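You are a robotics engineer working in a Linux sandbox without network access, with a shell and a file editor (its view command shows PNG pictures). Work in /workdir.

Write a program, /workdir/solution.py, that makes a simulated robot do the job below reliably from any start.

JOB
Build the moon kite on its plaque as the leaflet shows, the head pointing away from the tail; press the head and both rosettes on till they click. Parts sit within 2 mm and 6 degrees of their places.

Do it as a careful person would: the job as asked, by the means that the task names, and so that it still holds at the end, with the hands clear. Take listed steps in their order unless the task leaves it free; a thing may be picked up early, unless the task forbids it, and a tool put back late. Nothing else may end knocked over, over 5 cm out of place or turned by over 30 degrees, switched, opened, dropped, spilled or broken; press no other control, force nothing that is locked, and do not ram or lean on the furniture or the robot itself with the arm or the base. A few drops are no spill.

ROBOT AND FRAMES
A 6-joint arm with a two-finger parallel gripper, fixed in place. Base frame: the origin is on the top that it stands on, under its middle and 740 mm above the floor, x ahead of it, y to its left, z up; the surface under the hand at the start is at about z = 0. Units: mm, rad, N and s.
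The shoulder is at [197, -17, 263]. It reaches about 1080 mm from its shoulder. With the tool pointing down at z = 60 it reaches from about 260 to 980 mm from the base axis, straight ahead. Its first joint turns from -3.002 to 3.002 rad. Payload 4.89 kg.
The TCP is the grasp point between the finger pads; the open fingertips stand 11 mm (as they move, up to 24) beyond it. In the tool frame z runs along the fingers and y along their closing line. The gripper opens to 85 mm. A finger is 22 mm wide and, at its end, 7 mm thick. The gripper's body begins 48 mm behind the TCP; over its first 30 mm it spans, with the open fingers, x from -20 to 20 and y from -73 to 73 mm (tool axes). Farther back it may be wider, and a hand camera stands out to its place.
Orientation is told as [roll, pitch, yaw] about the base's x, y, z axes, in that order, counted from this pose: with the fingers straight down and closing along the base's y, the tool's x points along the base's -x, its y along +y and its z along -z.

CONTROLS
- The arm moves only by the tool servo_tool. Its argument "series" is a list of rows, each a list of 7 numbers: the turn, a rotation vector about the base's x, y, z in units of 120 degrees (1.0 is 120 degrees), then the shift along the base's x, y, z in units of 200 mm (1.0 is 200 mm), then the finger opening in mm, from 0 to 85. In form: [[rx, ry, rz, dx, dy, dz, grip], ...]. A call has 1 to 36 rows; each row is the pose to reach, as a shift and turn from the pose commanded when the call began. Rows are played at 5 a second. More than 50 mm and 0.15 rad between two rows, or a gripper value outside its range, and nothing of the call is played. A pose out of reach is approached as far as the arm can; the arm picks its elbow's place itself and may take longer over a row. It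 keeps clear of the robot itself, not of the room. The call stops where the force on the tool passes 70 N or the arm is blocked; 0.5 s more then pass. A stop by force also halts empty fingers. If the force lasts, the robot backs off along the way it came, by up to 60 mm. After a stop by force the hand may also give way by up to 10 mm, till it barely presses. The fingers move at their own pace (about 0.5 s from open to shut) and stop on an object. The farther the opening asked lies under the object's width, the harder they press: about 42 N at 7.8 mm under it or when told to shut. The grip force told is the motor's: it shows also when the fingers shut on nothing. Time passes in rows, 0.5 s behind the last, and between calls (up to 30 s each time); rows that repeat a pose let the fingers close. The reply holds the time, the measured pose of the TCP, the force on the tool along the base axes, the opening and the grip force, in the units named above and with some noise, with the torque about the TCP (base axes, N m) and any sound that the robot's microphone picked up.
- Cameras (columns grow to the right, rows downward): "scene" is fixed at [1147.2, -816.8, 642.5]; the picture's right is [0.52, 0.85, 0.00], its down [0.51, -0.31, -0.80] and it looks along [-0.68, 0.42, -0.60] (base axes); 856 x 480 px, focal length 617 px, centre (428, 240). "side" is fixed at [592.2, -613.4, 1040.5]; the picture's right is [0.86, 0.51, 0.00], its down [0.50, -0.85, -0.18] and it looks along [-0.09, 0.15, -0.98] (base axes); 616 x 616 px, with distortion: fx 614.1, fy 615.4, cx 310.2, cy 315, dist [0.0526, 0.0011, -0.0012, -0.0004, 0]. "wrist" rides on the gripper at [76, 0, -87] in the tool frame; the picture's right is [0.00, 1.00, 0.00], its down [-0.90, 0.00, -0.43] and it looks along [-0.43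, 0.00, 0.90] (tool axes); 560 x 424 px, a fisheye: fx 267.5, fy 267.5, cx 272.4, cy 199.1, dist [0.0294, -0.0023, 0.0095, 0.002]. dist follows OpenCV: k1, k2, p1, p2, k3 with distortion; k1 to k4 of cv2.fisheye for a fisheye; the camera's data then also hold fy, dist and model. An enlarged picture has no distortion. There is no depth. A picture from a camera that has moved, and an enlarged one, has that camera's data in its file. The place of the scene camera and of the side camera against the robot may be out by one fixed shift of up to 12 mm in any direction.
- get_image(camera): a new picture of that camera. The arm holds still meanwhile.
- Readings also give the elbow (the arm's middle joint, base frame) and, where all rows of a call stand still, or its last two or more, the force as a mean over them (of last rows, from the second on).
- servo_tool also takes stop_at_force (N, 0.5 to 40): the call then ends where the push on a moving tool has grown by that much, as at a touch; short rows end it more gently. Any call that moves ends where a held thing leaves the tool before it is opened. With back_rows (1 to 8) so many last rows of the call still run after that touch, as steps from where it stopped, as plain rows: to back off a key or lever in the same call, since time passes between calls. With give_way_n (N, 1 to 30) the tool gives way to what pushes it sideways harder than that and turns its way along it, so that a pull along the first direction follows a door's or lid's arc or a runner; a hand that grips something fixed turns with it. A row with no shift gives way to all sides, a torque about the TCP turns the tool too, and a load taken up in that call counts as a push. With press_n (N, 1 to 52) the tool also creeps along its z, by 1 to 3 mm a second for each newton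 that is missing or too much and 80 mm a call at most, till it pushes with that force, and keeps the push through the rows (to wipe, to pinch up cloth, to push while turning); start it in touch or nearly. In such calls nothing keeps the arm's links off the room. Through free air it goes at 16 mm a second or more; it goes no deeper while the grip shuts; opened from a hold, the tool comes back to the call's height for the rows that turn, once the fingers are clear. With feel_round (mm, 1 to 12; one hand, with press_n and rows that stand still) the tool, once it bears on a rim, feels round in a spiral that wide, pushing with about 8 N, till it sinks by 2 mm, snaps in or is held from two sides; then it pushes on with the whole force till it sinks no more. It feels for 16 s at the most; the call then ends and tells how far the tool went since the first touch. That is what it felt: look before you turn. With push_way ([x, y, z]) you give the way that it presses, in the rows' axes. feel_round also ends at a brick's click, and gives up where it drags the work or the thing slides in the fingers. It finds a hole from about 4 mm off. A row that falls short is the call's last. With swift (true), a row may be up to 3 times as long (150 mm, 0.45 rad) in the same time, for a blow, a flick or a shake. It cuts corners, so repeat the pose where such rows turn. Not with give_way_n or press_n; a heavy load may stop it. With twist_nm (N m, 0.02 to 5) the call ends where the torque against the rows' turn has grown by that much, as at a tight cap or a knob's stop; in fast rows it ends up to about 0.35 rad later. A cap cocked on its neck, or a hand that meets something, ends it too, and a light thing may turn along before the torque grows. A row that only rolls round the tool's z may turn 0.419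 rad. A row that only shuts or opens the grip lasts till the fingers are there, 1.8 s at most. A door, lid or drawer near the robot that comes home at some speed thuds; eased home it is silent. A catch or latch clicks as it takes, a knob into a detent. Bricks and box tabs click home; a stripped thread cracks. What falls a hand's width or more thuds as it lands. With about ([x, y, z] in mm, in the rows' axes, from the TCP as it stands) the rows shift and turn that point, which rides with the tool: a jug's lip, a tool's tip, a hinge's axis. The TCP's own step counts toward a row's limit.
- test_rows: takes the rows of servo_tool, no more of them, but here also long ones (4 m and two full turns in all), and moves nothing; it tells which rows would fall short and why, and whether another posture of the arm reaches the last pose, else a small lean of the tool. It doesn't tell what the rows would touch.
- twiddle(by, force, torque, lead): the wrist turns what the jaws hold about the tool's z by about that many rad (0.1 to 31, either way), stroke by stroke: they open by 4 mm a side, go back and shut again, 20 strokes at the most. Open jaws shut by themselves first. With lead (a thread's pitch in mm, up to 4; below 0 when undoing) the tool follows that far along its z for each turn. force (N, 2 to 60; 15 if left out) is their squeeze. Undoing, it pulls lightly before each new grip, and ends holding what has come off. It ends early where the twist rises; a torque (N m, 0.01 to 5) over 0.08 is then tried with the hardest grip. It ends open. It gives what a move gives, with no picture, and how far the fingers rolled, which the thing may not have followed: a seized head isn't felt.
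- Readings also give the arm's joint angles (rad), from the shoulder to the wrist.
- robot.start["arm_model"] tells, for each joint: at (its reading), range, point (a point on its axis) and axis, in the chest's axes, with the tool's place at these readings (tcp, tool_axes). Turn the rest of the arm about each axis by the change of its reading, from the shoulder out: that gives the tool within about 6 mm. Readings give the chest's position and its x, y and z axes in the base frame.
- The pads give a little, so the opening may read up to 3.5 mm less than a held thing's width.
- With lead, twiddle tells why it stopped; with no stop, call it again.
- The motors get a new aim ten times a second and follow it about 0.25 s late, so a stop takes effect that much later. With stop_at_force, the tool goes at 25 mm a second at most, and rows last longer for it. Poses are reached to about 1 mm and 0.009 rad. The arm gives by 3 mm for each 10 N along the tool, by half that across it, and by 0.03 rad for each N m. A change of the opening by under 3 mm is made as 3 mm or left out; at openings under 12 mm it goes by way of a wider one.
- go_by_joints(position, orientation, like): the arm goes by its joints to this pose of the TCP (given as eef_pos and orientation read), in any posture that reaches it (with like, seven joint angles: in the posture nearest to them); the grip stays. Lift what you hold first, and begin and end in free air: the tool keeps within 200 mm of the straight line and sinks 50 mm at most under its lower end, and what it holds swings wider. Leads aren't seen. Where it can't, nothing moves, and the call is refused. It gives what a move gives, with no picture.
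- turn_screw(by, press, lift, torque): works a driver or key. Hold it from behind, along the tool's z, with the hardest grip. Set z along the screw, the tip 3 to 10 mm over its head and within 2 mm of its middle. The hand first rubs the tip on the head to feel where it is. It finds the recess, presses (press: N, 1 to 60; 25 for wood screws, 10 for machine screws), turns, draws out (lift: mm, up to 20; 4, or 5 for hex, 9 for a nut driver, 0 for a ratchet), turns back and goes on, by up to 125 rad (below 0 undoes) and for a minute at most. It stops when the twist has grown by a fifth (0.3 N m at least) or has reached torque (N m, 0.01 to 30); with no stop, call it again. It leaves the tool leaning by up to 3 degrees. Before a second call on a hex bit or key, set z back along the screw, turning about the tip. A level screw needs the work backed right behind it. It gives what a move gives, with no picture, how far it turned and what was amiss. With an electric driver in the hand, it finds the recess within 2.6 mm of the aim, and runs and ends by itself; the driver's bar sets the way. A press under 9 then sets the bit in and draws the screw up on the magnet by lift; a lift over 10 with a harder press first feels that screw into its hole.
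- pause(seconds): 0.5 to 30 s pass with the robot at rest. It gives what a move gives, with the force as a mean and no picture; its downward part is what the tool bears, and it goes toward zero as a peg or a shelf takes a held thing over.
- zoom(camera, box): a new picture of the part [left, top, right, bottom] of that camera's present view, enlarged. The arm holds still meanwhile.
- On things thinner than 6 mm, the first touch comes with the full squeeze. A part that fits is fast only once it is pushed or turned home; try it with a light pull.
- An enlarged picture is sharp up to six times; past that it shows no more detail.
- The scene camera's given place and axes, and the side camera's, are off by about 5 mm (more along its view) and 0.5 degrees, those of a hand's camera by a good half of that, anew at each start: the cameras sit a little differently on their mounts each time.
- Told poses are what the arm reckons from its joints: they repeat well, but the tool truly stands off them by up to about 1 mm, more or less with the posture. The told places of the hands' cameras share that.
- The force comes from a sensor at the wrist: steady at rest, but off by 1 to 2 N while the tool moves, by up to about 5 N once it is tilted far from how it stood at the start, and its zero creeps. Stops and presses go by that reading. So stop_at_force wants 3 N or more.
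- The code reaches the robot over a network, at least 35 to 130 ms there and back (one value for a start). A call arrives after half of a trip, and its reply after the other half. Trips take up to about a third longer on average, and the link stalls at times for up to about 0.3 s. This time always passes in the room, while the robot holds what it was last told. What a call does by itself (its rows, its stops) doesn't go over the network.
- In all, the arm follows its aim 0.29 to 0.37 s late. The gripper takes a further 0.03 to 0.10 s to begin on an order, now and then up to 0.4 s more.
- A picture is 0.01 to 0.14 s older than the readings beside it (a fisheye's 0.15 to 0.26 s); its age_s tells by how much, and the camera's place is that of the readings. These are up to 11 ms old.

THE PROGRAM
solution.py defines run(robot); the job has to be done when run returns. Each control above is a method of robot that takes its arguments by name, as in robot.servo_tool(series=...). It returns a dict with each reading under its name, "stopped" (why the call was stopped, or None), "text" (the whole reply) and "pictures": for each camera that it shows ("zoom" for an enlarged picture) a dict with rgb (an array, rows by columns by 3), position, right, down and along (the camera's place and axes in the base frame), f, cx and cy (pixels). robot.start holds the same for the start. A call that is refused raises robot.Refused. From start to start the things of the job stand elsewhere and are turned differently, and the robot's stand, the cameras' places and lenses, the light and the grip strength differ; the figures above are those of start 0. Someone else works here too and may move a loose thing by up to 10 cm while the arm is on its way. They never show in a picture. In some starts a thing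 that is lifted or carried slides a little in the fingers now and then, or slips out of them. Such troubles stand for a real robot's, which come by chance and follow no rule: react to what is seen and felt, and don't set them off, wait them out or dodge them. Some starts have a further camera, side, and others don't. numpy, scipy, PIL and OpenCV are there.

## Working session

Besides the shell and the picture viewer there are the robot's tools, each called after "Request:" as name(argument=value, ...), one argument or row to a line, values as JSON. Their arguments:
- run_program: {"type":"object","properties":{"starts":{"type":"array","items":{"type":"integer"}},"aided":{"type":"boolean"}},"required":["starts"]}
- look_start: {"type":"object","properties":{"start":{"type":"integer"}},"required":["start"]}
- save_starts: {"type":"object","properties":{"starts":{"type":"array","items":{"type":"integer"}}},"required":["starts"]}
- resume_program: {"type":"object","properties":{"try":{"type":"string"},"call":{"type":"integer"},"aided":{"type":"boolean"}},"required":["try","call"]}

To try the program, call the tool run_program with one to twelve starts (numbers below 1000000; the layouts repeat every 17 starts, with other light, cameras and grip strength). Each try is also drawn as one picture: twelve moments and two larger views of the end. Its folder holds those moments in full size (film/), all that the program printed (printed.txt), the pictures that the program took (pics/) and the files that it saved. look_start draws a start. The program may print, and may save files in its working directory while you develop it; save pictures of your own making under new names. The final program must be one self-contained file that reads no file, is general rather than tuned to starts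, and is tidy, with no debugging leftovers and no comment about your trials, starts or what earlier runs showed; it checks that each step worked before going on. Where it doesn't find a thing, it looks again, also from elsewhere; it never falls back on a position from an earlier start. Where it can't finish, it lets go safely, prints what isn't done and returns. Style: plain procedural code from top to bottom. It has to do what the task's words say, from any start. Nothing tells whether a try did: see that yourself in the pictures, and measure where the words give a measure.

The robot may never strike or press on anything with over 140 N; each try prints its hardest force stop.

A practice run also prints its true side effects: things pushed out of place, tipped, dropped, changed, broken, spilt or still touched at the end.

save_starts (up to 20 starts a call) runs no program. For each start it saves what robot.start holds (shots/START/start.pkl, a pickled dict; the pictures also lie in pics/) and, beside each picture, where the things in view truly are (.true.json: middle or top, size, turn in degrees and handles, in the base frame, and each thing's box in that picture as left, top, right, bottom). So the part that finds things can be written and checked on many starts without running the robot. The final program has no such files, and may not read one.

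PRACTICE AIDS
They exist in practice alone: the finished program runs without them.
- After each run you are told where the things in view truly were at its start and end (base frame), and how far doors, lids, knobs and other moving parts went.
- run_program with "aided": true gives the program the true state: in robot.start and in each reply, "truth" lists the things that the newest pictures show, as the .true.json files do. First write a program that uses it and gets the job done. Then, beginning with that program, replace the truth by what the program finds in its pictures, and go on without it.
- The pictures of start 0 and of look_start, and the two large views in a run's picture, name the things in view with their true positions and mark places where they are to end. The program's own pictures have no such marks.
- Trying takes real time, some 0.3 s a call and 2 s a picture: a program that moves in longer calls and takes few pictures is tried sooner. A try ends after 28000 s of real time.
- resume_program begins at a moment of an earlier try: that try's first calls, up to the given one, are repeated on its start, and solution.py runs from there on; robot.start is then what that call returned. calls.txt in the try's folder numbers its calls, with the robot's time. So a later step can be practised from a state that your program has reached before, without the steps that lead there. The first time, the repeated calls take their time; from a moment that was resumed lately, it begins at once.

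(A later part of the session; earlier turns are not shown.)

```bash
cd /workdir && python3 -c "
import cv2, numpy as np, pickle
o=pickle.load(open('runs/004_start0/out.pkl','rb'))
ims=[x[2]['rgb'][...,::-1] for x in o]
print([(x[0],x[2]['f']) for x in o])
cv2.imwrite('v/a.png',np.vstack([np.hstack([ims[i] for i in r]) for r in ((1,2,3),(4,5,7))]))
cv2.imwrite('v/b.png',np.vstack([np.hstack([ims[i] for i in r]) for r in ((17,20,23),(26,29,32))]))
"
```

```text
[('plaque', 362.6), ('plaque', 770.5), ('plaque', 812.2), ('plaque', 755.0), ('plaque', 362.6), ('plaque', 951.1), ('plaque', 758.3), ('plaque', 676.0), ('plaque', 362.6), ('plaque', 772.0), ('plaque', 811.6), ('plaque', 752.7), ('plaque', 362.6), ('plaque', 676.0), ('plaque', 882.6), ('plaque', 974.2), ('tail', 470.9), ('tail', 470.9), ('tail', 470.9), ('wing', 470.9), ('wing', 470.9), ('wing', 470.9), ('bow', 674.9), ('bow', 674.9), ('bow', 674.9), ('waist', 674.9), ('waist', 674.9), ('waist', 674.9), ('head', 1411.5), ('head', 1411.5), ('head', 1411.5), ('rosette', 1411.5), ('rosette', 1411.5), ('rosette', 1411.5)]
```

View /workdir/v/a.png

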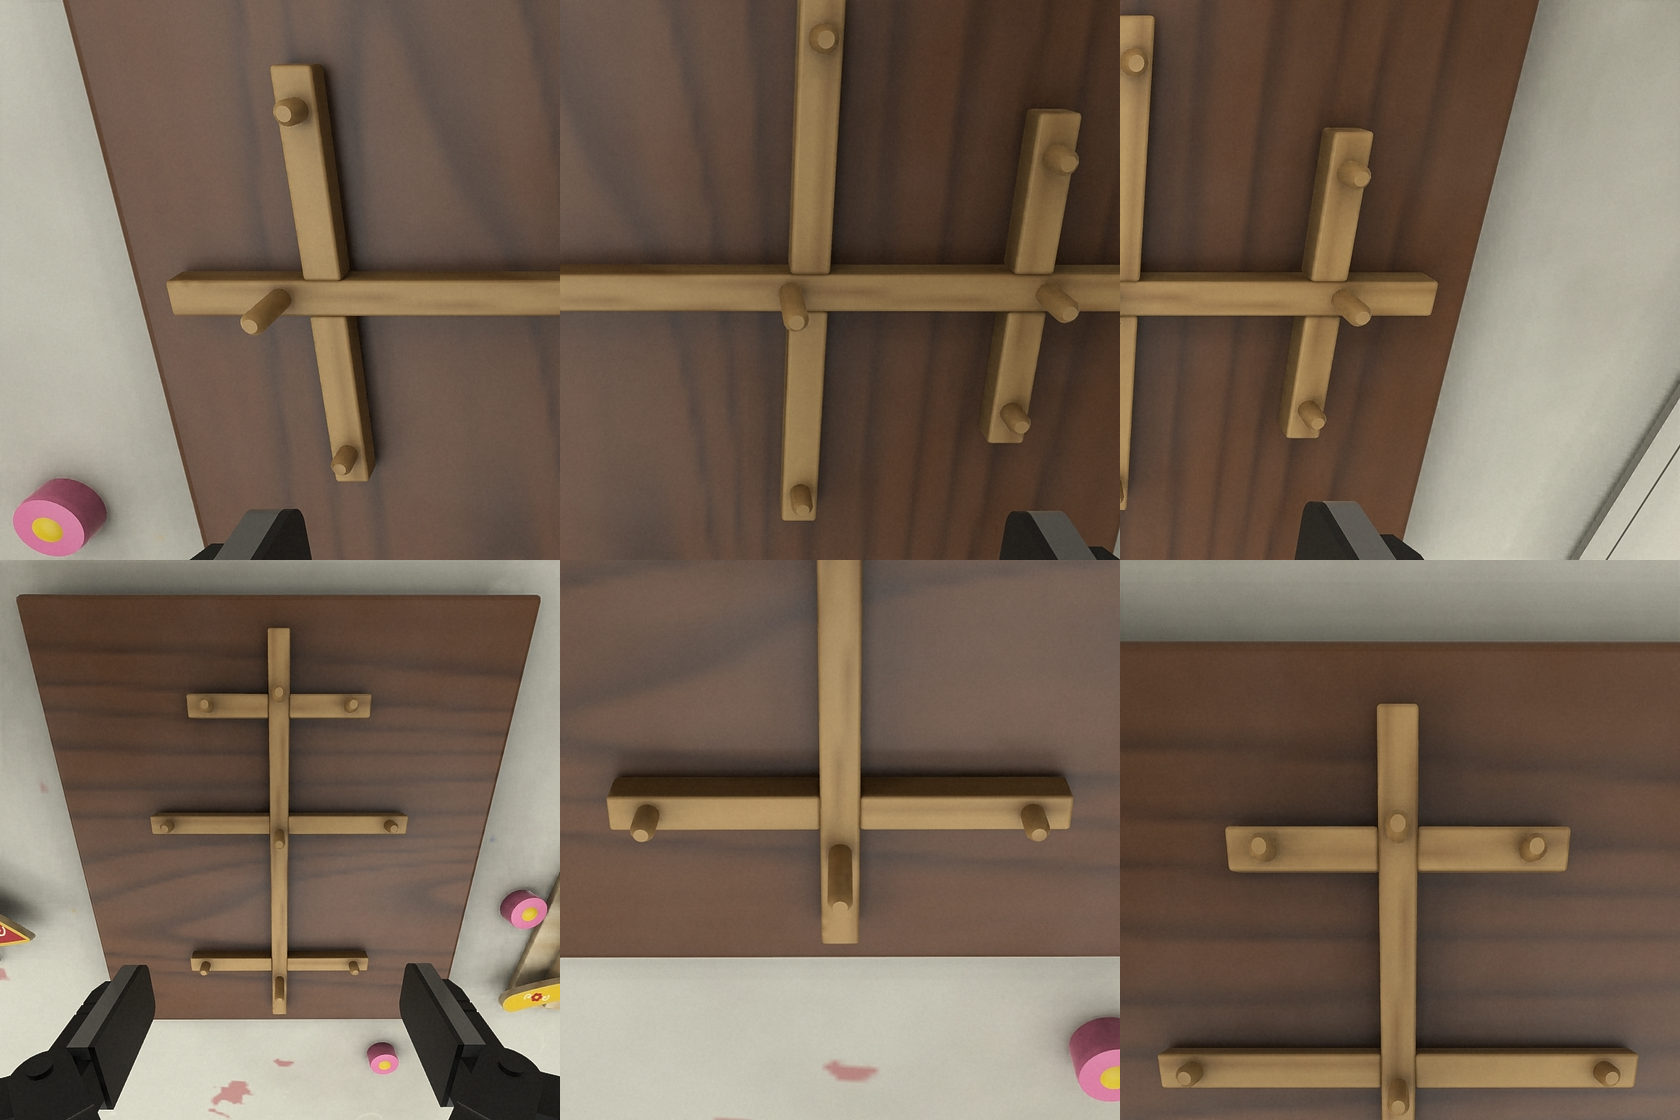

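View /workdir/v/b.png

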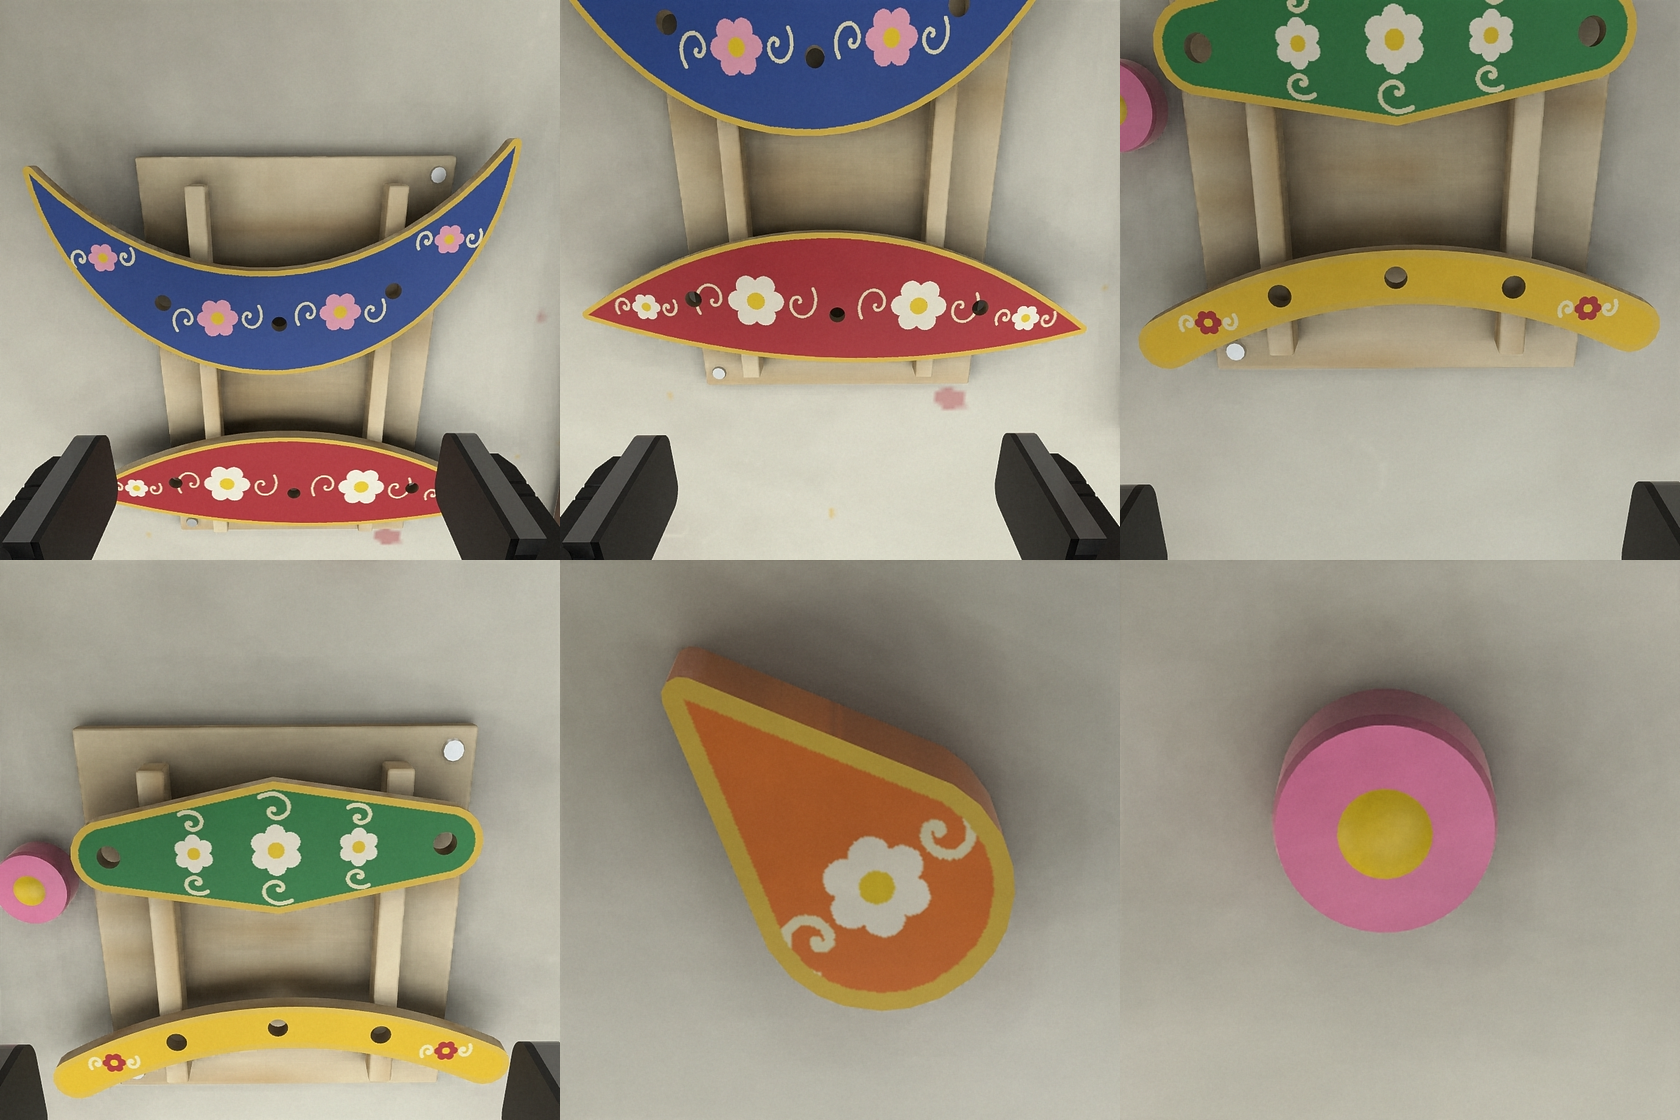

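```bash
cd /workdir
cat > dev/m1.py <<'EOF'
import cv2, numpy as np, pickle
from scipy.spatial.transform import Rotation as Rot
o=pickle.load(open('runs/004_start0/out.pkl','rb'))
def proj(v,P):
    M=np.array([v['right'],v['down'],v['along']]); q=(P-v['position'])@M.T
    return q[...,:2]/q[...,2:]*v['f']+[v['cx']-.5,v['cy']-.5]
def ortho(v,c,yaw,z,W,H,s):
    X,Y=np.meshgrid((np.arange(2*W*s)+.5)/s-W,H-(np.arange(2*H*s)+.5)/s)
    R=Rot.from_euler('z',yaw,degrees=True).as_matrix()
    P=np.stack([X,Y,X*0],-1)@R.T+[c[0],c[1],z]
    u=proj(v,P).astype(np.float32)
    return cv2.remap(v['rgb'],u[...,0],u[...,1],cv2.INTER_LINEAR)
if __name__=='__main__':
    ims=[]
    for i in (0,4,8,12):
        im=ortho(o[i][2],(543,-360),6,26,130,130,2)[...,::-1].copy()
        for k in range(-120,121,20):
            cv2.line(im,(260+2*k,0),(260+2*k,520),(255,255,0) if k else (0,0,255),1); cv2.line(im,(0,260+2*k),(520,260+2*k),(255,255,0) if k else (0,0,255),1)
        ims.append(im)
    cv2.imwrite('v/a.png',np.vstack([np.hstack(ims[:2]),np.hstack(ims[2:])]))
    for x in o[:16:4]: print(x[1]['eef_pos'],x[1]['orientation'],x[2]['position'])
EOF
python3 dev/m1.py
```

```text
[553.0, -359.0, 139.7] [-0.002, 0.0, 0.107] [ 477.1 -366.4  226.8]
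[543.9, -370.2, 139.8] [-0.002, 0.0, -1.466] [ 536.  -293.9  226.9]
[533.3, -361.7, 139.6] [-0.004, 0.002, -3.038] [ 609.1 -353.5  226.8]
[542.1, -349.9, 139.5] [0.0, 0.002, 1.674] [ 549.9 -424.9  226.8]
```

View /workdir/v/a.png

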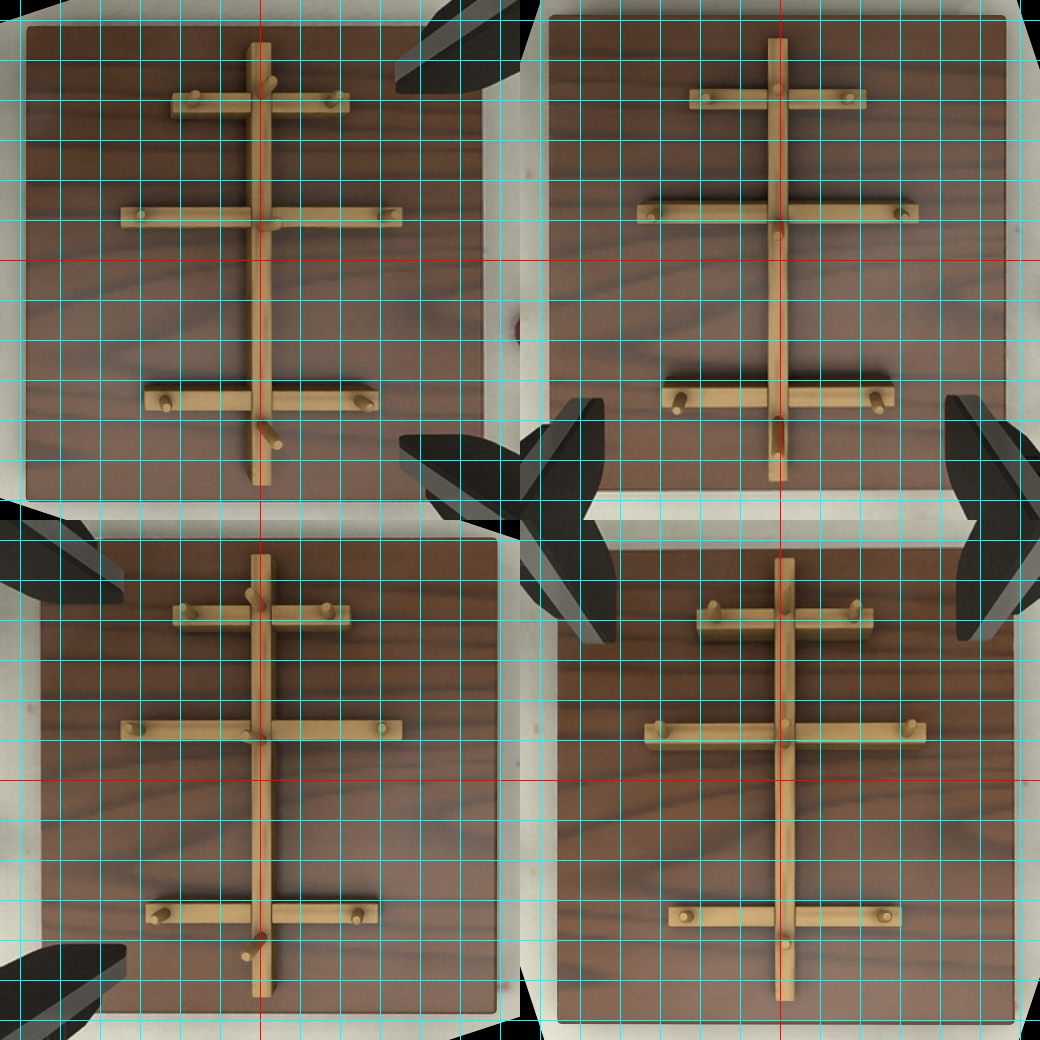

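```bash
cd /workdir && cat > dev/m2.py <<'EOF'
import cv2, numpy as np, pickle, sys
from scipy.spatial.transform import Rotation as Rot
from scipy.optimize import least_squares
from scipy.ndimage import map_coordinates, gaussian_filter1d
o=pickle.load(open('runs/004_start0/out.pkl','rb'))
V=[x[2] for x in o[:16]]
def cam(v,he):
    M=np.array([v['right'],v['down'],v['along']]); U,_,W=np.linalg.svd(M); M=U@W
    return v['position']+he[:3]@M, Rot.from_rotvec(he[3:]/100).as_matrix()@M
def proj(v,he,P):
    c,M=cam(v,he); q=(P-c)@M.T
    return q[...,:2]/q[...,2:]*v['f']+[v['cx']-.5,v['cy']-.5]
names=dict(w=5,top=26,bot=16,s0=-110.5,s1=110.5,y1=-68.5,l1=58,y2=24,l2=70,y3=80,l3=44,bx=120,by0=-125,by1=125,r=0.8,rb=2,
  ty1=-81,ty2=19.5,ty3=86,x1=50,x2=60,x3=36,ht=51,hs=36,rt=1.9,py1=-68.5,py2=24,py3=80,ht3=49)
keys=list(names)
def edges(m,c):
    """c camera in plaque frame. returns P,T,kind,valid"""
    out=[]
    def line(a,b,n,z,r,kind,N):
        a=np.array(a,float);b=np.array(b,float);n=np.array([*n,0.])
        t=(np.arange(N)+.5)/N; P=np.c_[a+(b-a)*t[:,None],np.full(N,z)]
        T=np.tile(np.cross([0,0,1],n),(N,1))
        Q=P-r*n-[0,0,r]; d=c-Q
        s=np.cross(T,d); s/=np.linalg.norm(s,axis=1)[:,None]; s*=np.sign(s@(n+[0,0,1]))[:,None]
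        ok=((c-P)@n)<-1
        out.append((Q+r*s,T,np.tile(n,(N,1)),np.full(N,kind),ok))
    w=m['w']
    for sx in (-1,1):
        for a,b,N in ((m['s0']+2,-90,6),(-58,8,20),(35,68,10),(95,m['s1']-2,5)):
            line((sx*w,a),(sx*w,b),(sx,0),m['top'],m['r'],0,N)
        for k in '123':
            y,l=m['y'+k],m['l'+k]
            for sy in (-1,1): line((sx*14,y+sy*w),(sx*(l-16),y+sy*w),(0,sy),m['top'],m['r'],0,10)
            line((sx*l,y-3.5),(sx*l,y+3.5),(sx,0),m['top'],m['r'],0,3)
        line((sx*m['bx'],-115),(sx*m['bx'],115),(sx,0),m['bot'],m['rb'],1,30)
    line((-3.5,m['s0']),(3.5,m['s0']),(0,-1),m['top'],m['r'],0,3);line((-3.5,m['s1']),(3.5,m['s1']),(0,1),m['top'],m['r'],0,3)
    line((-110,m['by0']),(110,m['by0']),(0,-1),m['bot'],m['rb'],1,30);line((-110,m['by1']),(110,m['by1']),(0,1),m['bot'],m['rb'],1,30)
    t=np.arange(12)*np.pi/6; n=np.c_[np.cos(t),np.sin(t),0*t]
    for k in '123':
        for p in ((0,m['ty'+k],m['ht3'] if k=='3' else m['ht']),(-m['x'+k],m['py'+k],m['hs']),(m['x'+k],m['py'+k],m['hs'])):
            out.append((p+m['rt']*n,np.cross([0,0,1],n),n,np.full(12,2),np.ones(12,bool)))
    return [np.concatenate(x) for x in zip(*out)]
def unpack(x):
    m=dict(zip(keys,x[9:9+len(keys)])); return x[:6],Rot.from_euler('z',x[8],degrees=True).as_matrix(),np.array([x[6],x[7],0]),m
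def pts(x,i):
    he,R,t,m=unpack(x); v=V[i]
    t=t+x[9+len(keys):].reshape(-1,3)[i//4]
    c,_=cam(v,he); P,T,N,K,ok=edges(m,(c-t)@R)
    return P@R.T+t,T@R.T,N@R.T,K,ok
def measure(x,i,rng):
    v=V[i]; P,T,N,K,ok=pts(x,i); he=x[:6]
    u=proj(v,he,P); tt=proj(v,he,P+T*.1)-u; n=np.c_[tt[:,1],-tt[:,0]]; n/=np.linalg.norm(n,axis=1)[:,None]
    n*=np.sign(((proj(v,he,P+N*.1)-u)*n).sum(1))[:,None]
    sc=v['f']/np.linalg.norm(P-v['position'],axis=1)
    s=np.arange(-30,30.1,.5); g=np.log(v['rgb'][...,1].astype(float)+5); g=v['rgb'][...,1].astype(float)
    Q=u[:,None]+n[:,None]*s[None,:,None]
    pr=map_coordinates(g,[Q[...,1],Q[...,0]],order=1,mode='nearest')
    d=gaussian_filter1d(pr,1.5,axis=1,order=1)*np.where(K==1,1,-1)[:,None]
    lim=np.where(K==2,min(rng,1.2),rng)*sc
    d2=np.where(abs(s)[None]<=lim[:,None],d,-9); j=np.clip(d2.argmax(1),1,len(s)-2); r=np.arange(len(j))
    a,b,c=d[r,j-1],d[r,j],d[r,j+1]; off=s[j]+.5*.5*(a-c)/(a-2*b+c-1e-9)
    ok=ok&(b>=a)&(b>=c)&(b>np.where(K==2,1.2,3))&(u>8).all(1)&(u<552).all(1)&(pr[r,np.clip(j+6,0,120)]>35)&(pr[r,np.clip(j-6,0,120)]>35)
    return u+n*off[:,None],n,ok,sc,K
x=np.r_[np.zeros(6),543,-360,6,[names[k] for k in keys],np.zeros(12)]; x0=x.copy()
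for it,rng in enumerate((5,4,3,2,1.2,1,.8,.6,.6)):
    ms=[measure(x,i,rng) for i in range(16)]
    if it<2: ms=[(a,b,c&(k!=2),d,k) for a,b,c,d,k in ms]
    def res(x,sep=False):
        r=[(((proj(V[i],x[:6],pts(x,i)[0])-m[0])*m[1]).sum(1)/m[3])[m[2]] for i,m in enumerate(ms)]
        if sep: return r
        return np.concatenate(r+[(x-x0)[9:-12]*(3 if it<2 else .02),x[-12:]*.15,[(x[9+keys.index('ht')]-51)*0,(x[9+keys.index('by0')]+x[9+keys.index('by1')])*5]])
    x=least_squares(res,x,loss='soft_l1',f_scale=.15,max_nfev=8).x
    r=res(x,1); print(it,np.round([np.median(abs(a)) for a in r],2),sum(map(len,r)))
print(np.round(x[:9],2)); print({k:round(float(a),2) for k,a in zip(keys,x[9:])}); print(np.round(x[-12:].reshape(4,3),2))
np.save('dev/x_plaque.npy',x)
ims=[]
for i in (1,2,3,4,5,7):
    im=V[i]['rgb'][...,::-1].copy(); u=proj(V[i],x[:6],pts(x,i)[0])
    for p,k in zip(u,ms[i][2]):
        if abs(p).max()<2000: cv2.circle(im,tuple(int(a*16) for a in p),12,(0,255,0) if k else (0,0,255),-1,cv2.LINE_AA,4)
    ims.append(im)
cv2.imwrite('v/a.png',np.vstack([np.hstack(ims[:3]),np.hstack(ims[3:])]))
EOF
time python3 dev/m2.py
```

```text
0 [0.2  0.09 0.28 0.23 0.24 0.15 0.24 0.34 0.28 0.17 0.21 0.24 0.26 0.32
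 0.25 0.24] 2014
1 [0.08 0.08 0.08 0.07 0.14 0.07 0.11 0.11 0.07 0.07 0.05 0.06 0.14 0.16
 0.16 0.19] 2027
2 [0.1  0.1  0.12 0.07 0.12 0.08 0.1  0.08 0.08 0.04 0.05 0.06 0.1  0.07
 0.12 0.09] 2579
3 [0.08 0.1  0.07 0.05 0.1  0.08 0.05 0.06 0.06 0.04 0.04 0.05 0.08 0.07
 0.08 0.05] 2622
4 [0.07 0.11 0.07 0.05 0.1  0.08 0.05 0.06 0.07 0.03 0.04 0.05 0.08 0.06
 0.08 0.05] 2787
5 [0.07 0.09 0.06 0.04 0.09 0.06 0.04 0.05 0.07 0.03 0.03 0.05 0.06 0.06
 0.08 0.05] 2876
6 [0.07 0.08 0.06 0.03 0.09 0.06 0.04 0.05 0.07 0.04 0.03 0.05 0.07 0.06
 0.07 0.05] 2935
7 [0.07 0.07 0.05 0.04 0.09 0.05 0.04 0.04 0.07 0.04 0.03 0.05 0.07 0.05
 0.07 0.05] 2921
8 [0.07 0.07 0.05 0.03 0.09 0.05 0.04 0.04 0.07 0.04 0.03 0.05 0.07 0.05
 0.07 0.05] 2928
[-7.7700e+00 -1.5000e-01 -2.0000e-02  2.8000e-01 -5.9900e+00  1.1370e+01
  5.4382e+02 -3.5980e+02  1.3360e+01]
{'w': 4.94, 'top': 27.02, 'bot': 16.86, 's0': -110.65, 's1': 110.76, 'y1': -68.43, 'l1': 58.28, 'y2': 23.24, 'l2': 70.39, 'y3': 80.47, 'l3': 44.25, 'bx': 120.64, 'by0': -125.63, 'by1': 125.63, 'r': 0.96, 'rb': 2.77, 'ty1': -80.56, 'ty2': 18.17, 'ty3': 85.75, 'x1': 48.32, 'x2': 60.4, 'x3': 34.23, 'ht': 47.99, 'hs': 36.0, 'rt': 1.84, 'py1': -68.43, 'py2': 23.23, 'py3': 80.44, 'ht3': 49.75}
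[[-0.05  0.03  0.03]
 [-0.03 -0.01  0.01]
 [ 0.08 -0.14 -0.05]
 [-0.    0.12 -0.  ]]
real	1m39.948s
user	1m41.968s
sys	0m0.193s
```

View /workdir/v/a.png

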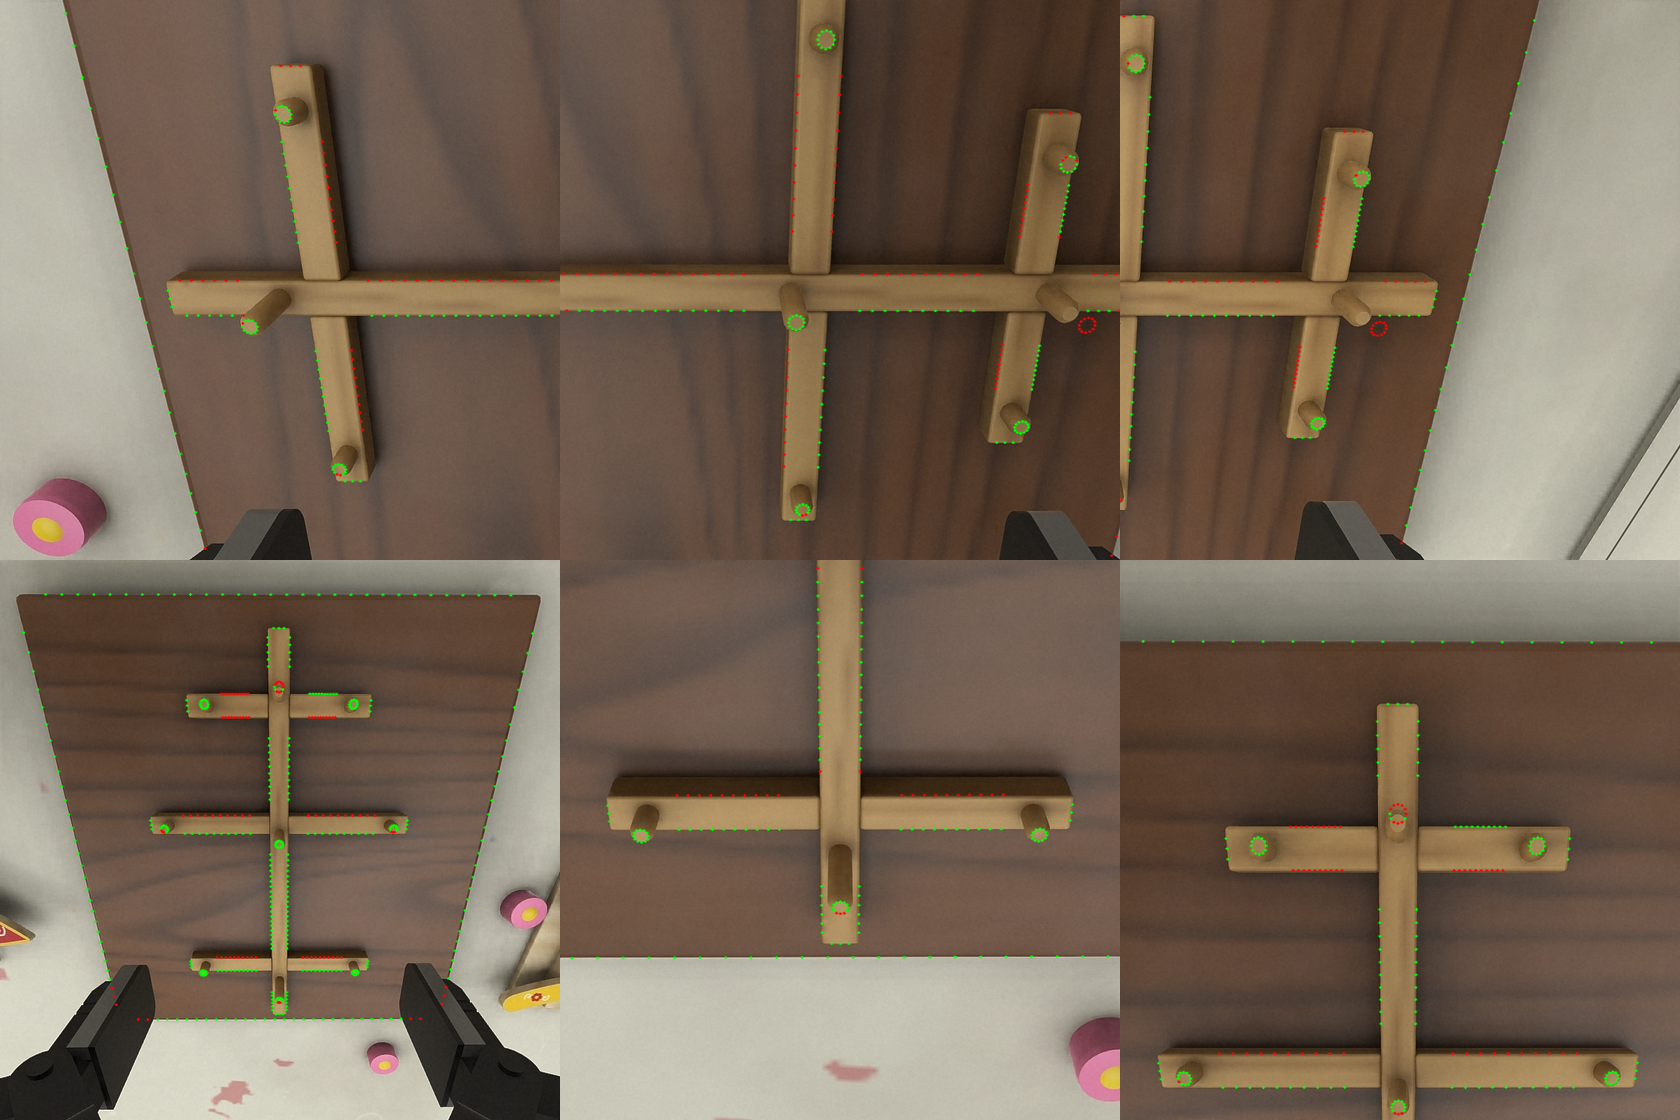

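```bash
cd /workdir && python3 - <<'EOF'
s=open('dev/m2.py').read()
s=s.replace(s[s.index("names=dict("):s.index("keys=list")],"""names=dict(w=5,top=30,bot=20,s0=-110,s1=110,y1=-68,l1=58,y2=23,l2=70,y3=80,l3=44,bx=120,by0=-125,by1=125,r=1,rb=2.5,
  ty1=-80,ty2=18,ty3=84.5,x1=48,x2=60,x3=34,ht=51,hs=39,rt=1.85,py1=-68,py2=23,py3=80,ht3=45)
""")
s=s.replace("(x[9+keys.index('ht')]-51)*0,","(x[9+keys.index('ht')]-51)*20,(x[9+keys.index('x2')]-60)*50,(x[8]-6)*1,")
s=s.replace("(5,4,3,2,1.2,1,.8,.6,.6)","(5,3,1.5,1.2,.8,.6)").replace("max_nfev=8","max_nfev=5")
open('dev/m2.py','w').write(s)
EOF
python3 dev/m2.py | tail -7
cat > dev/m3.py <<'EOF'
import cv2, numpy as np, pickle
from scipy.spatial.transform import Rotation as Rot
o=pickle.load(open('runs/004_start0/out.pkl','rb')); he=np.load('dev/x_plaque.npy')[:6]
def cam(v):
    M=np.array([v['right'],v['down'],v['along']]); U,_,W=np.linalg.svd(M); M=U@W
    return v['position']+he[:3]@M, Rot.from_rotvec(he[3:]/100).as_matrix()@M
def proj(v,P):
    c,M=cam(v); q=(P-c)@M.T
    return q[...,:2]/q[...,2:]*v['f']+[v['cx']-.5,v['cy']-.5]
def ortho(v,c,yaw,z,W,H,s):
    X,Y=np.meshgrid((np.arange(2*W*s)+.5)/s-W,H-(np.arange(2*H*s)+.5)/s)
    R=Rot.from_euler('z',yaw,degrees=True).as_matrix()
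    P=np.stack([X,Y,X*0],-1)@R.T+[c[0],c[1],z]
    u=proj(v,P).astype(np.float32)
    return cv2.remap(v['rgb'],u[...,0],u[...,1],cv2.INTER_CUBIC)
if __name__=='__main__':
    ims=[]
    for i,c,yaw,z,W,H,s in ((17,(272,-309),3,24,110,50,4),(20,(280,-416),-2,24,110,50,4),(23,(790,-437),2,24,88,40,5),(26,(790,-367),2,24,88,40,5),(29,(810,-262),44+90,14,44,20,10),(32,(648,-530),0,14,44,20,10)):
        im=ortho(o[i][2],c,yaw,z,W,H,s)[...,::-1].copy()
        g=im.copy()
        for k in range(-100,101,10):
            cv2.line(g,((W+k)*s,0),((W+k)*s,520),(255,255,0) if k else (0,0,255),1); cv2.line(g,(0,(H+k)*s),(2000,(H+k)*s),(255,255,0) if k else (0,0,255),1)
        ims.append(cv2.addWeighted(im,.6,g,.4,0))
    cv2.imwrite('v/a.png',np.vstack([np.hstack(ims[k:k+2]) for k in (0,2,4)]))
EOF
python3 dev/m3.py
```

```text
[ 3.0000e-02  9.0000e-02 -6.0000e-02  6.0000e-02 -5.0000e-02 -2.0000e-02
  5.4291e+02 -3.6004e+02  6.0200e+00]
{'w': 4.85, 'top': 29.96, 'bot': 19.92, 's0': -109.98, 's1': 110.02, 'y1': -68.1, 'l1': 58.02, 'y2': 23.0, 'l2': 70.0, 'y3': 80.09, 'l3': 44.01, 'bx': 119.94, 'by0': -124.92, 'by1': 124.89, 'r': 1.03, 'rb': 2.57, 'ty1': -80.02, 'ty2': 18.0, 'ty3': 84.48, 'x1': 47.99, 'x2': 60.0, 'x3': 34.02, 'ht': 51.0, 'hs': 39.02, 'rt': 1.84, 'py1': -67.98, 'py2': 23.01, 'py3': 80.01, 'ht3': 44.99}
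[[-0.08 -0.   -0.03]
 [-0.   -0.05 -0.04]
 [ 0.    0.04  0.01]
 [-0.01 -0.02 -0.03]]
```

View /workdir/v/a.png

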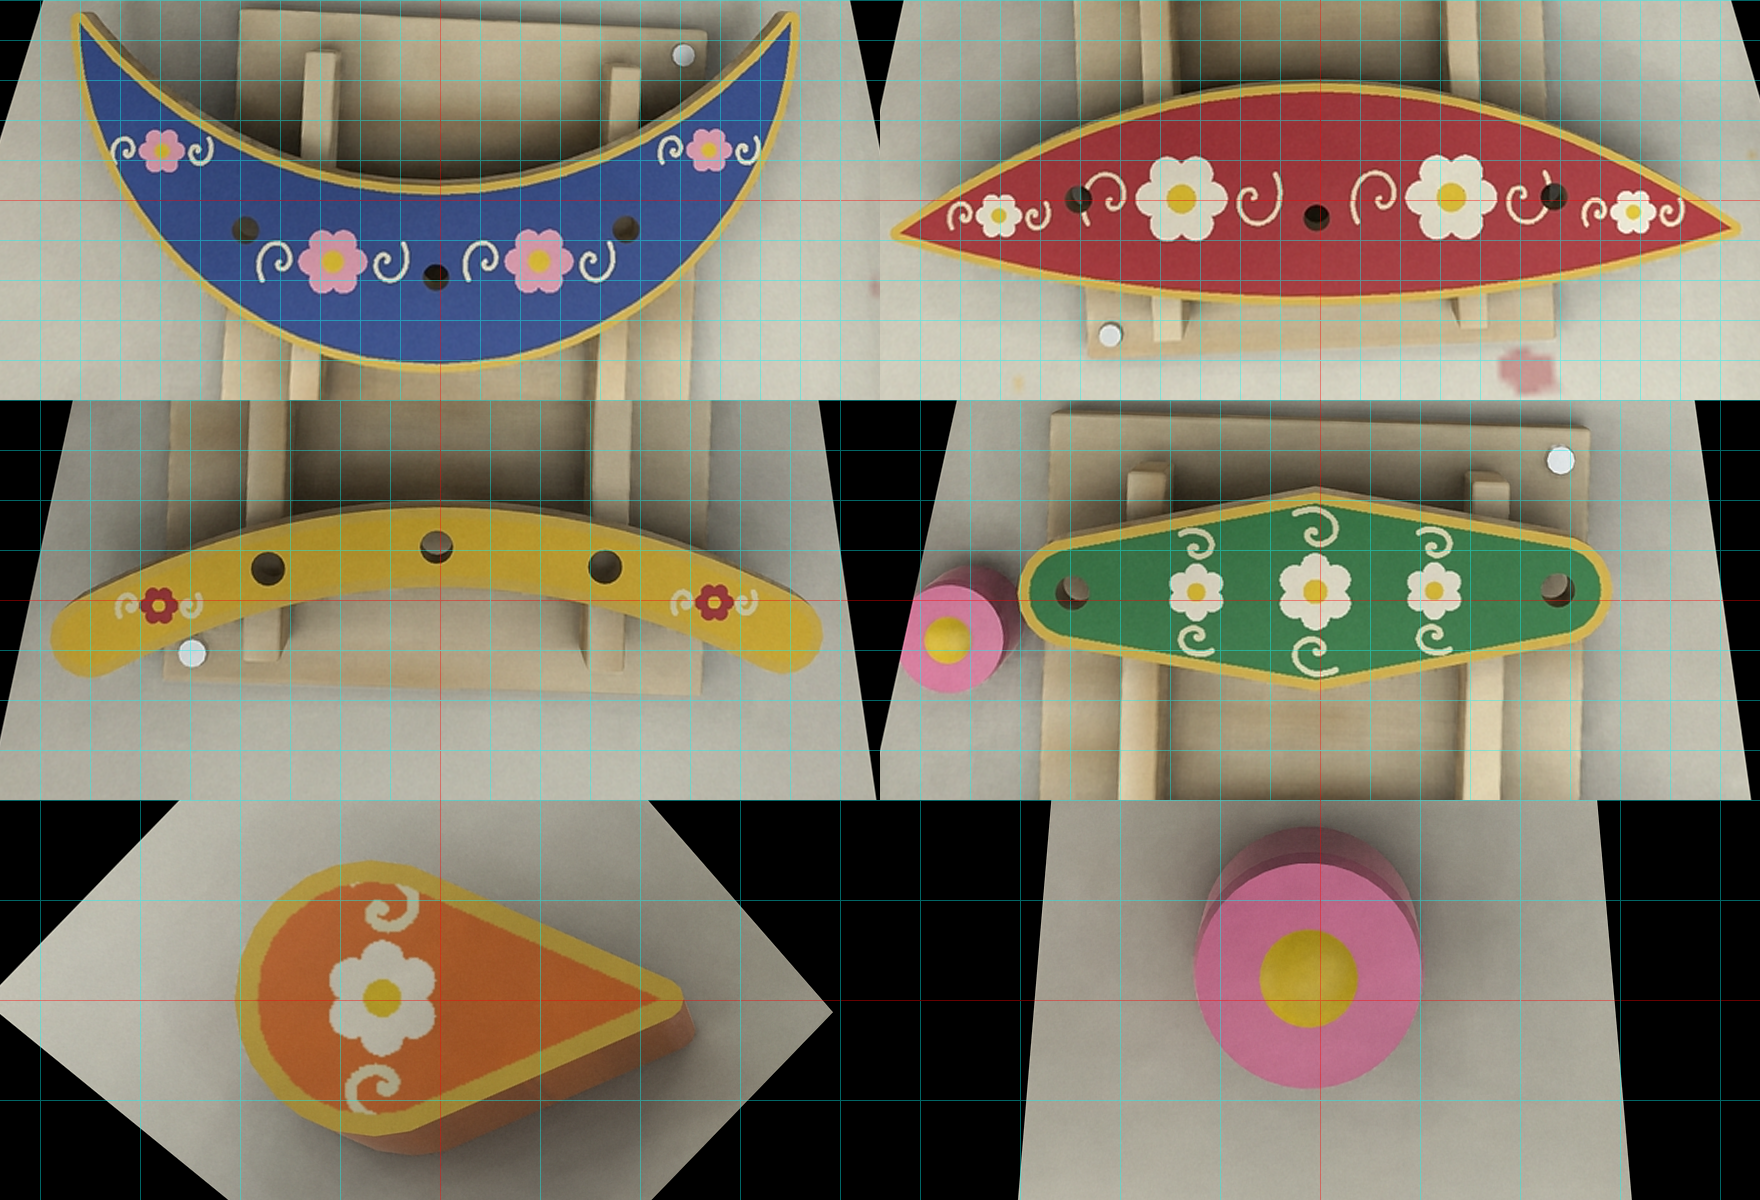

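```bash
cd /workdir && cat > dev/m4.py <<'EOF'
import sys; sys.path.insert(0,'dev')
from m3 import *
np.set_printoptions(suppress=True,precision=2,linewidth=150)
# plane height by photo-consistency + shifts between views
for nm,i,c,yaw,z,W,H in (('tail',16,(272,-309),3,24,110,50),('wing',19,(280,-416),-2,24,110,50),('bow',22,(790,-437),2,24,88,40),('waist',25,(790,-367),2,24,88,40),('head',28,(810,-262),134,14,44,20),('ros',31,(648,-530),0,14,44,20)):
    s=6; cs=[]
    for k in range(3):
        im=ortho(o[i+k][2],c,yaw,z,W,H,s).astype(float); r,g,b=im[...,0],im[...,1],im[...,2]
        if nm=='bow': m=(r>1.9*g)&(r>60)
        else: m=(g>1.9*b)&(g>0.72*r)&(r>g)&(g>80)
        m=m.astype(np.uint8)
        if nm!='bow': m=cv2.morphologyEx(m,cv2.MORPH_OPEN,cv2.getStructuringElement(cv2.MORPH_ELLIPSE,(17,17)))
        n,lab,st,ce=cv2.connectedComponentsWithStats(m)
        p=np.array([[(x+.5)/s-W,H-(y+.5)/s,a/s/s] for (x,y),a in zip(ce[1:],st[1:,4]) if 5<a/s/s<100 and (nm!='waist' or abs(H-y/s)<8) and (nm!='bow' or abs(H-y/s)<8)and abs(x/s-W)<(90 if nm in('tail','wing') else 60 if nm!='head' else 12)])
        p=p[np.argsort(p[:,0])]; cc=Rot.from_euler('z',-yaw,degrees=True).apply(cam(o[i+k][2])[0]-[*c,z])
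        print(nm,k,cc,p.ravel())
EOF
python3 dev/m4.py
```

```text
tail 0 [-61.72  -7.35 187.4 ] [-69.     9.91   8.83 -26.33 -17.76  20.06  25.26 -17.73  19.03  67.71  10.08   7.06]
tail 1 [  2.98  50.66 187.3 ] [-69.5   12.25   8.11 -26.79 -15.43  19.22  24.79 -15.34  19.22  67.25  12.42   7.92]
tail 2 [ 60.42 -13.61 186.69] [-66.75  12.54   7.58 -24.21 -15.04  19.36  27.19 -14.96  20.08  69.71  12.83   8.67]
wing 0 [-61.51  -2.12 187.2 ] [-79.58  -6.24   9.42 -34.02  -2.15  38.69  33.35  -1.84  37.28  78.9   -5.56   7.75]
wing 1 [ -1.92  61.52 187.1 ] [-80.29  -4.     8.67 -34.62   0.25  38.14  32.83   0.64  37.36  78.34  -3.     8.28]
wing 2 [ 61.    2.6 187. ] [-77.42  -3.21   8.11 -32.06   0.91  37.81  35.24   1.18  38.53  80.83  -2.58   8.89]
bow 0 [-62.03   7.5  187.  ] [-55.71  -3.35  32.94  55.52  -2.9   31.97]
bow 1 [  2.15  66.42 186.6 ] [-56.21  -1.14  32.44  54.89  -0.51  31.97]
bow 2 [ 61.12   3.74 186.8 ] [-53.54  -0.3   32.19  57.36   0.2   32.72]
waist 0 [-61.39   2.77 186.8 ] [-24.    -0.96   9.22  -0.1   -0.86  16.67  23.69  -0.69   8.5 ]
waist 1 [  2.69  61.79 186.8 ] [-24.71   1.5    8.67  -0.92   1.63  16.19  22.85   1.81   8.83]
waist 2 [ 61.74  -1.28 186.7 ] [-22.     2.17   9.     1.74   2.23  16.53  25.5    2.36   9.17]
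head 0 [ 35.7   36.64 137.4 ] [-7.8   1.37  9.97]
head 1 [ 37.13 -35.48 137.2 ] [-5.76  0.17  9.94]
head 2 [-35.69 -36.92 136.8 ] [-7.25 -1.88  9.67]
ros 0 [-51.65   0.43 137.  ] [-0.63 -0.07 73.75]
ros 1 [ -0.07  51.85 137.2 ] [-1.11  2.15 73.39]
ros 2 [ 51.15   0.47 137.19] [ 1.09  2.57 73.14]
```

```bash
cd /workdir && python3 - <<'EOF'
s=open('dev/m2.py').read()
s=s.replace("x=least_squares(res,x,loss='soft_l1',f_scale=.15,max_nfev=5).x","""for _ in range(2):
        r=res(x); J=np.stack([(res(x+1e-4*e)-r)/1e-4 for e in np.eye(len(x))],1)
        w=np.ones(len(r)); npri=len(x)-9+4
        for _ in range(12):
            dx=-np.linalg.solve(J.T@(J*w[:,None])+1e-6*np.eye(len(x)),J.T@(w*r)); w=1/(1+((r+J@dx)/(.15*rng))**2); w[-npri:]=1
        x=x+dx""")
s=s.replace("import cv2,","import numpy; numpy.set_printoptions(suppress=True,linewidth=160)\nimport cv2,")
open('dev/m2.py','w').write(s)
EOF
python3 dev/m2.py; python3 dev/m4.py
```

```text
0 [0.06 0.08 0.07 0.05 0.1  0.06 0.05 0.05 0.07 0.02 0.03 0.05 0.07 0.06 0.07 0.05] 2002
1 [0.05 0.08 0.07 0.04 0.1  0.07 0.05 0.05 0.06 0.02 0.03 0.06 0.07 0.07 0.06 0.05] 2014
2 [0.07 0.07 0.06 0.04 0.09 0.05 0.05 0.04 0.06 0.04 0.03 0.05 0.07 0.05 0.07 0.05] 3050
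3 [0.07 0.08 0.06 0.03 0.08 0.05 0.04 0.04 0.06 0.04 0.03 0.05 0.07 0.05 0.06 0.05] 3043
4 [0.07 0.07 0.05 0.03 0.08 0.04 0.04 0.03 0.06 0.04 0.03 0.04 0.07 0.04 0.06 0.05] 3035
5 [0.07 0.06 0.05 0.03 0.08 0.04 0.03 0.03 0.06 0.04 0.03 0.04 0.07 0.04 0.06 0.04] 3017
[   0.71    0.66   -1.64    0.28   -0.47   -0.23  543.78 -359.85    6.  ]
{'w': 4.92, 'top': 30.2, 'bot': 20.09, 's0': -109.91, 's1': 110.01, 'y1': -67.97, 'l1': 57.9, 'y2': 23.06, 'l2': 69.92, 'y3': 79.9, 'l3': 43.96, 'bx': 119.85, 'by0': -124.84, 'by1': 124.84, 'r': 1.04, 'rb': 2.93, 'ty1': -80.0, 'ty2': 18.03, 'ty3': 84.05, 'x1': 48.0, 'x2': 60.0, 'x3': 34.0, 'ht': 51.0, 'hs': 39.07, 'rt': 1.82, 'py1': -67.96, 'py2': 23.06, 'py3': 79.87, 'ht3': 45.15}
[[-0.05  0.    0.04]
 [-0.05 -0.04  0.01]
 [ 0.09 -0.07 -0.04]
 [ 0.01  0.11 -0.01]]
tail 0 [-61.85  -6.66 189.06] [-68.69  11.62   9.   -25.67 -16.37  20.44  26.43 -16.32  19.39  69.5   11.75   7.39]
tail 1 [  3.68  50.79 188.96] [-68.48  11.6    8.28 -25.5  -16.38  19.56  26.53 -16.37  19.39  69.51  11.67   8.28]
tail 2 [ 60.54 -14.3  188.36] [-68.39  11.27   7.42 -25.41 -16.6   20.25  26.52 -16.54  20.53  69.43  11.5    8.83]
wing 0 [-61.7   -1.45 188.86] [-79.55  -4.73   9.22 -33.58  -0.57  39.44  34.5   -0.29  38.25  80.56  -4.06   7.75]
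wing 1 [ -1.24  61.7  188.76] [-79.29  -4.67   8.67 -33.33  -0.48  38.78  34.78  -0.19  38.14  80.83  -4.     8.33]
wing 2 [ 61.17   1.92 188.66] [-79.08  -4.79   8.11 -33.19  -0.65  38.72  34.79  -0.4   39.11  80.83  -4.2    9.17]
bow 0 [-62.17   8.19 188.66] [-55.33  -1.92  34.22  57.03  -1.46  32.64]
bow 1 [  2.83  66.56 188.26] [-55.18  -2.    32.92  57.03  -1.57  32.58]
bow 2 [ 61.26   3.05 188.46] [-55.07  -1.88  32.83  56.99  -1.36  33.39]
waist 0 [-61.53   3.47 188.46] [-23.31   0.56   9.39   0.79   0.65  17.08  24.85   0.81   8.83]
waist 1 [  3.38  61.94 188.46] [-23.46   0.67   8.67   0.58   0.77  16.47  24.62   0.87   8.86]
waist 2 [ 61.87  -1.97 188.36] [-23.17   0.63   9.22   0.85   0.73  16.92  24.84   0.86   9.17]
head 0 [ 36.3   36.27 139.06] [-7.5  -0.08 10.39]
head 1 [ 36.77 -36.07 138.86] [-7.32 -0.19 10.36]
head 2 [-36.29 -36.55 138.46] [-7.67 -0.42 10.39]
ros 0 [-51.81   1.11 138.66] [ 0.18  1.25 75.81]
ros 1 [  0.61  52.01 138.86] [ 0.18  1.36 75.44]
ros 2 [ 51.3   -0.22 138.86] [ 0.31  1.28 75.44]
```

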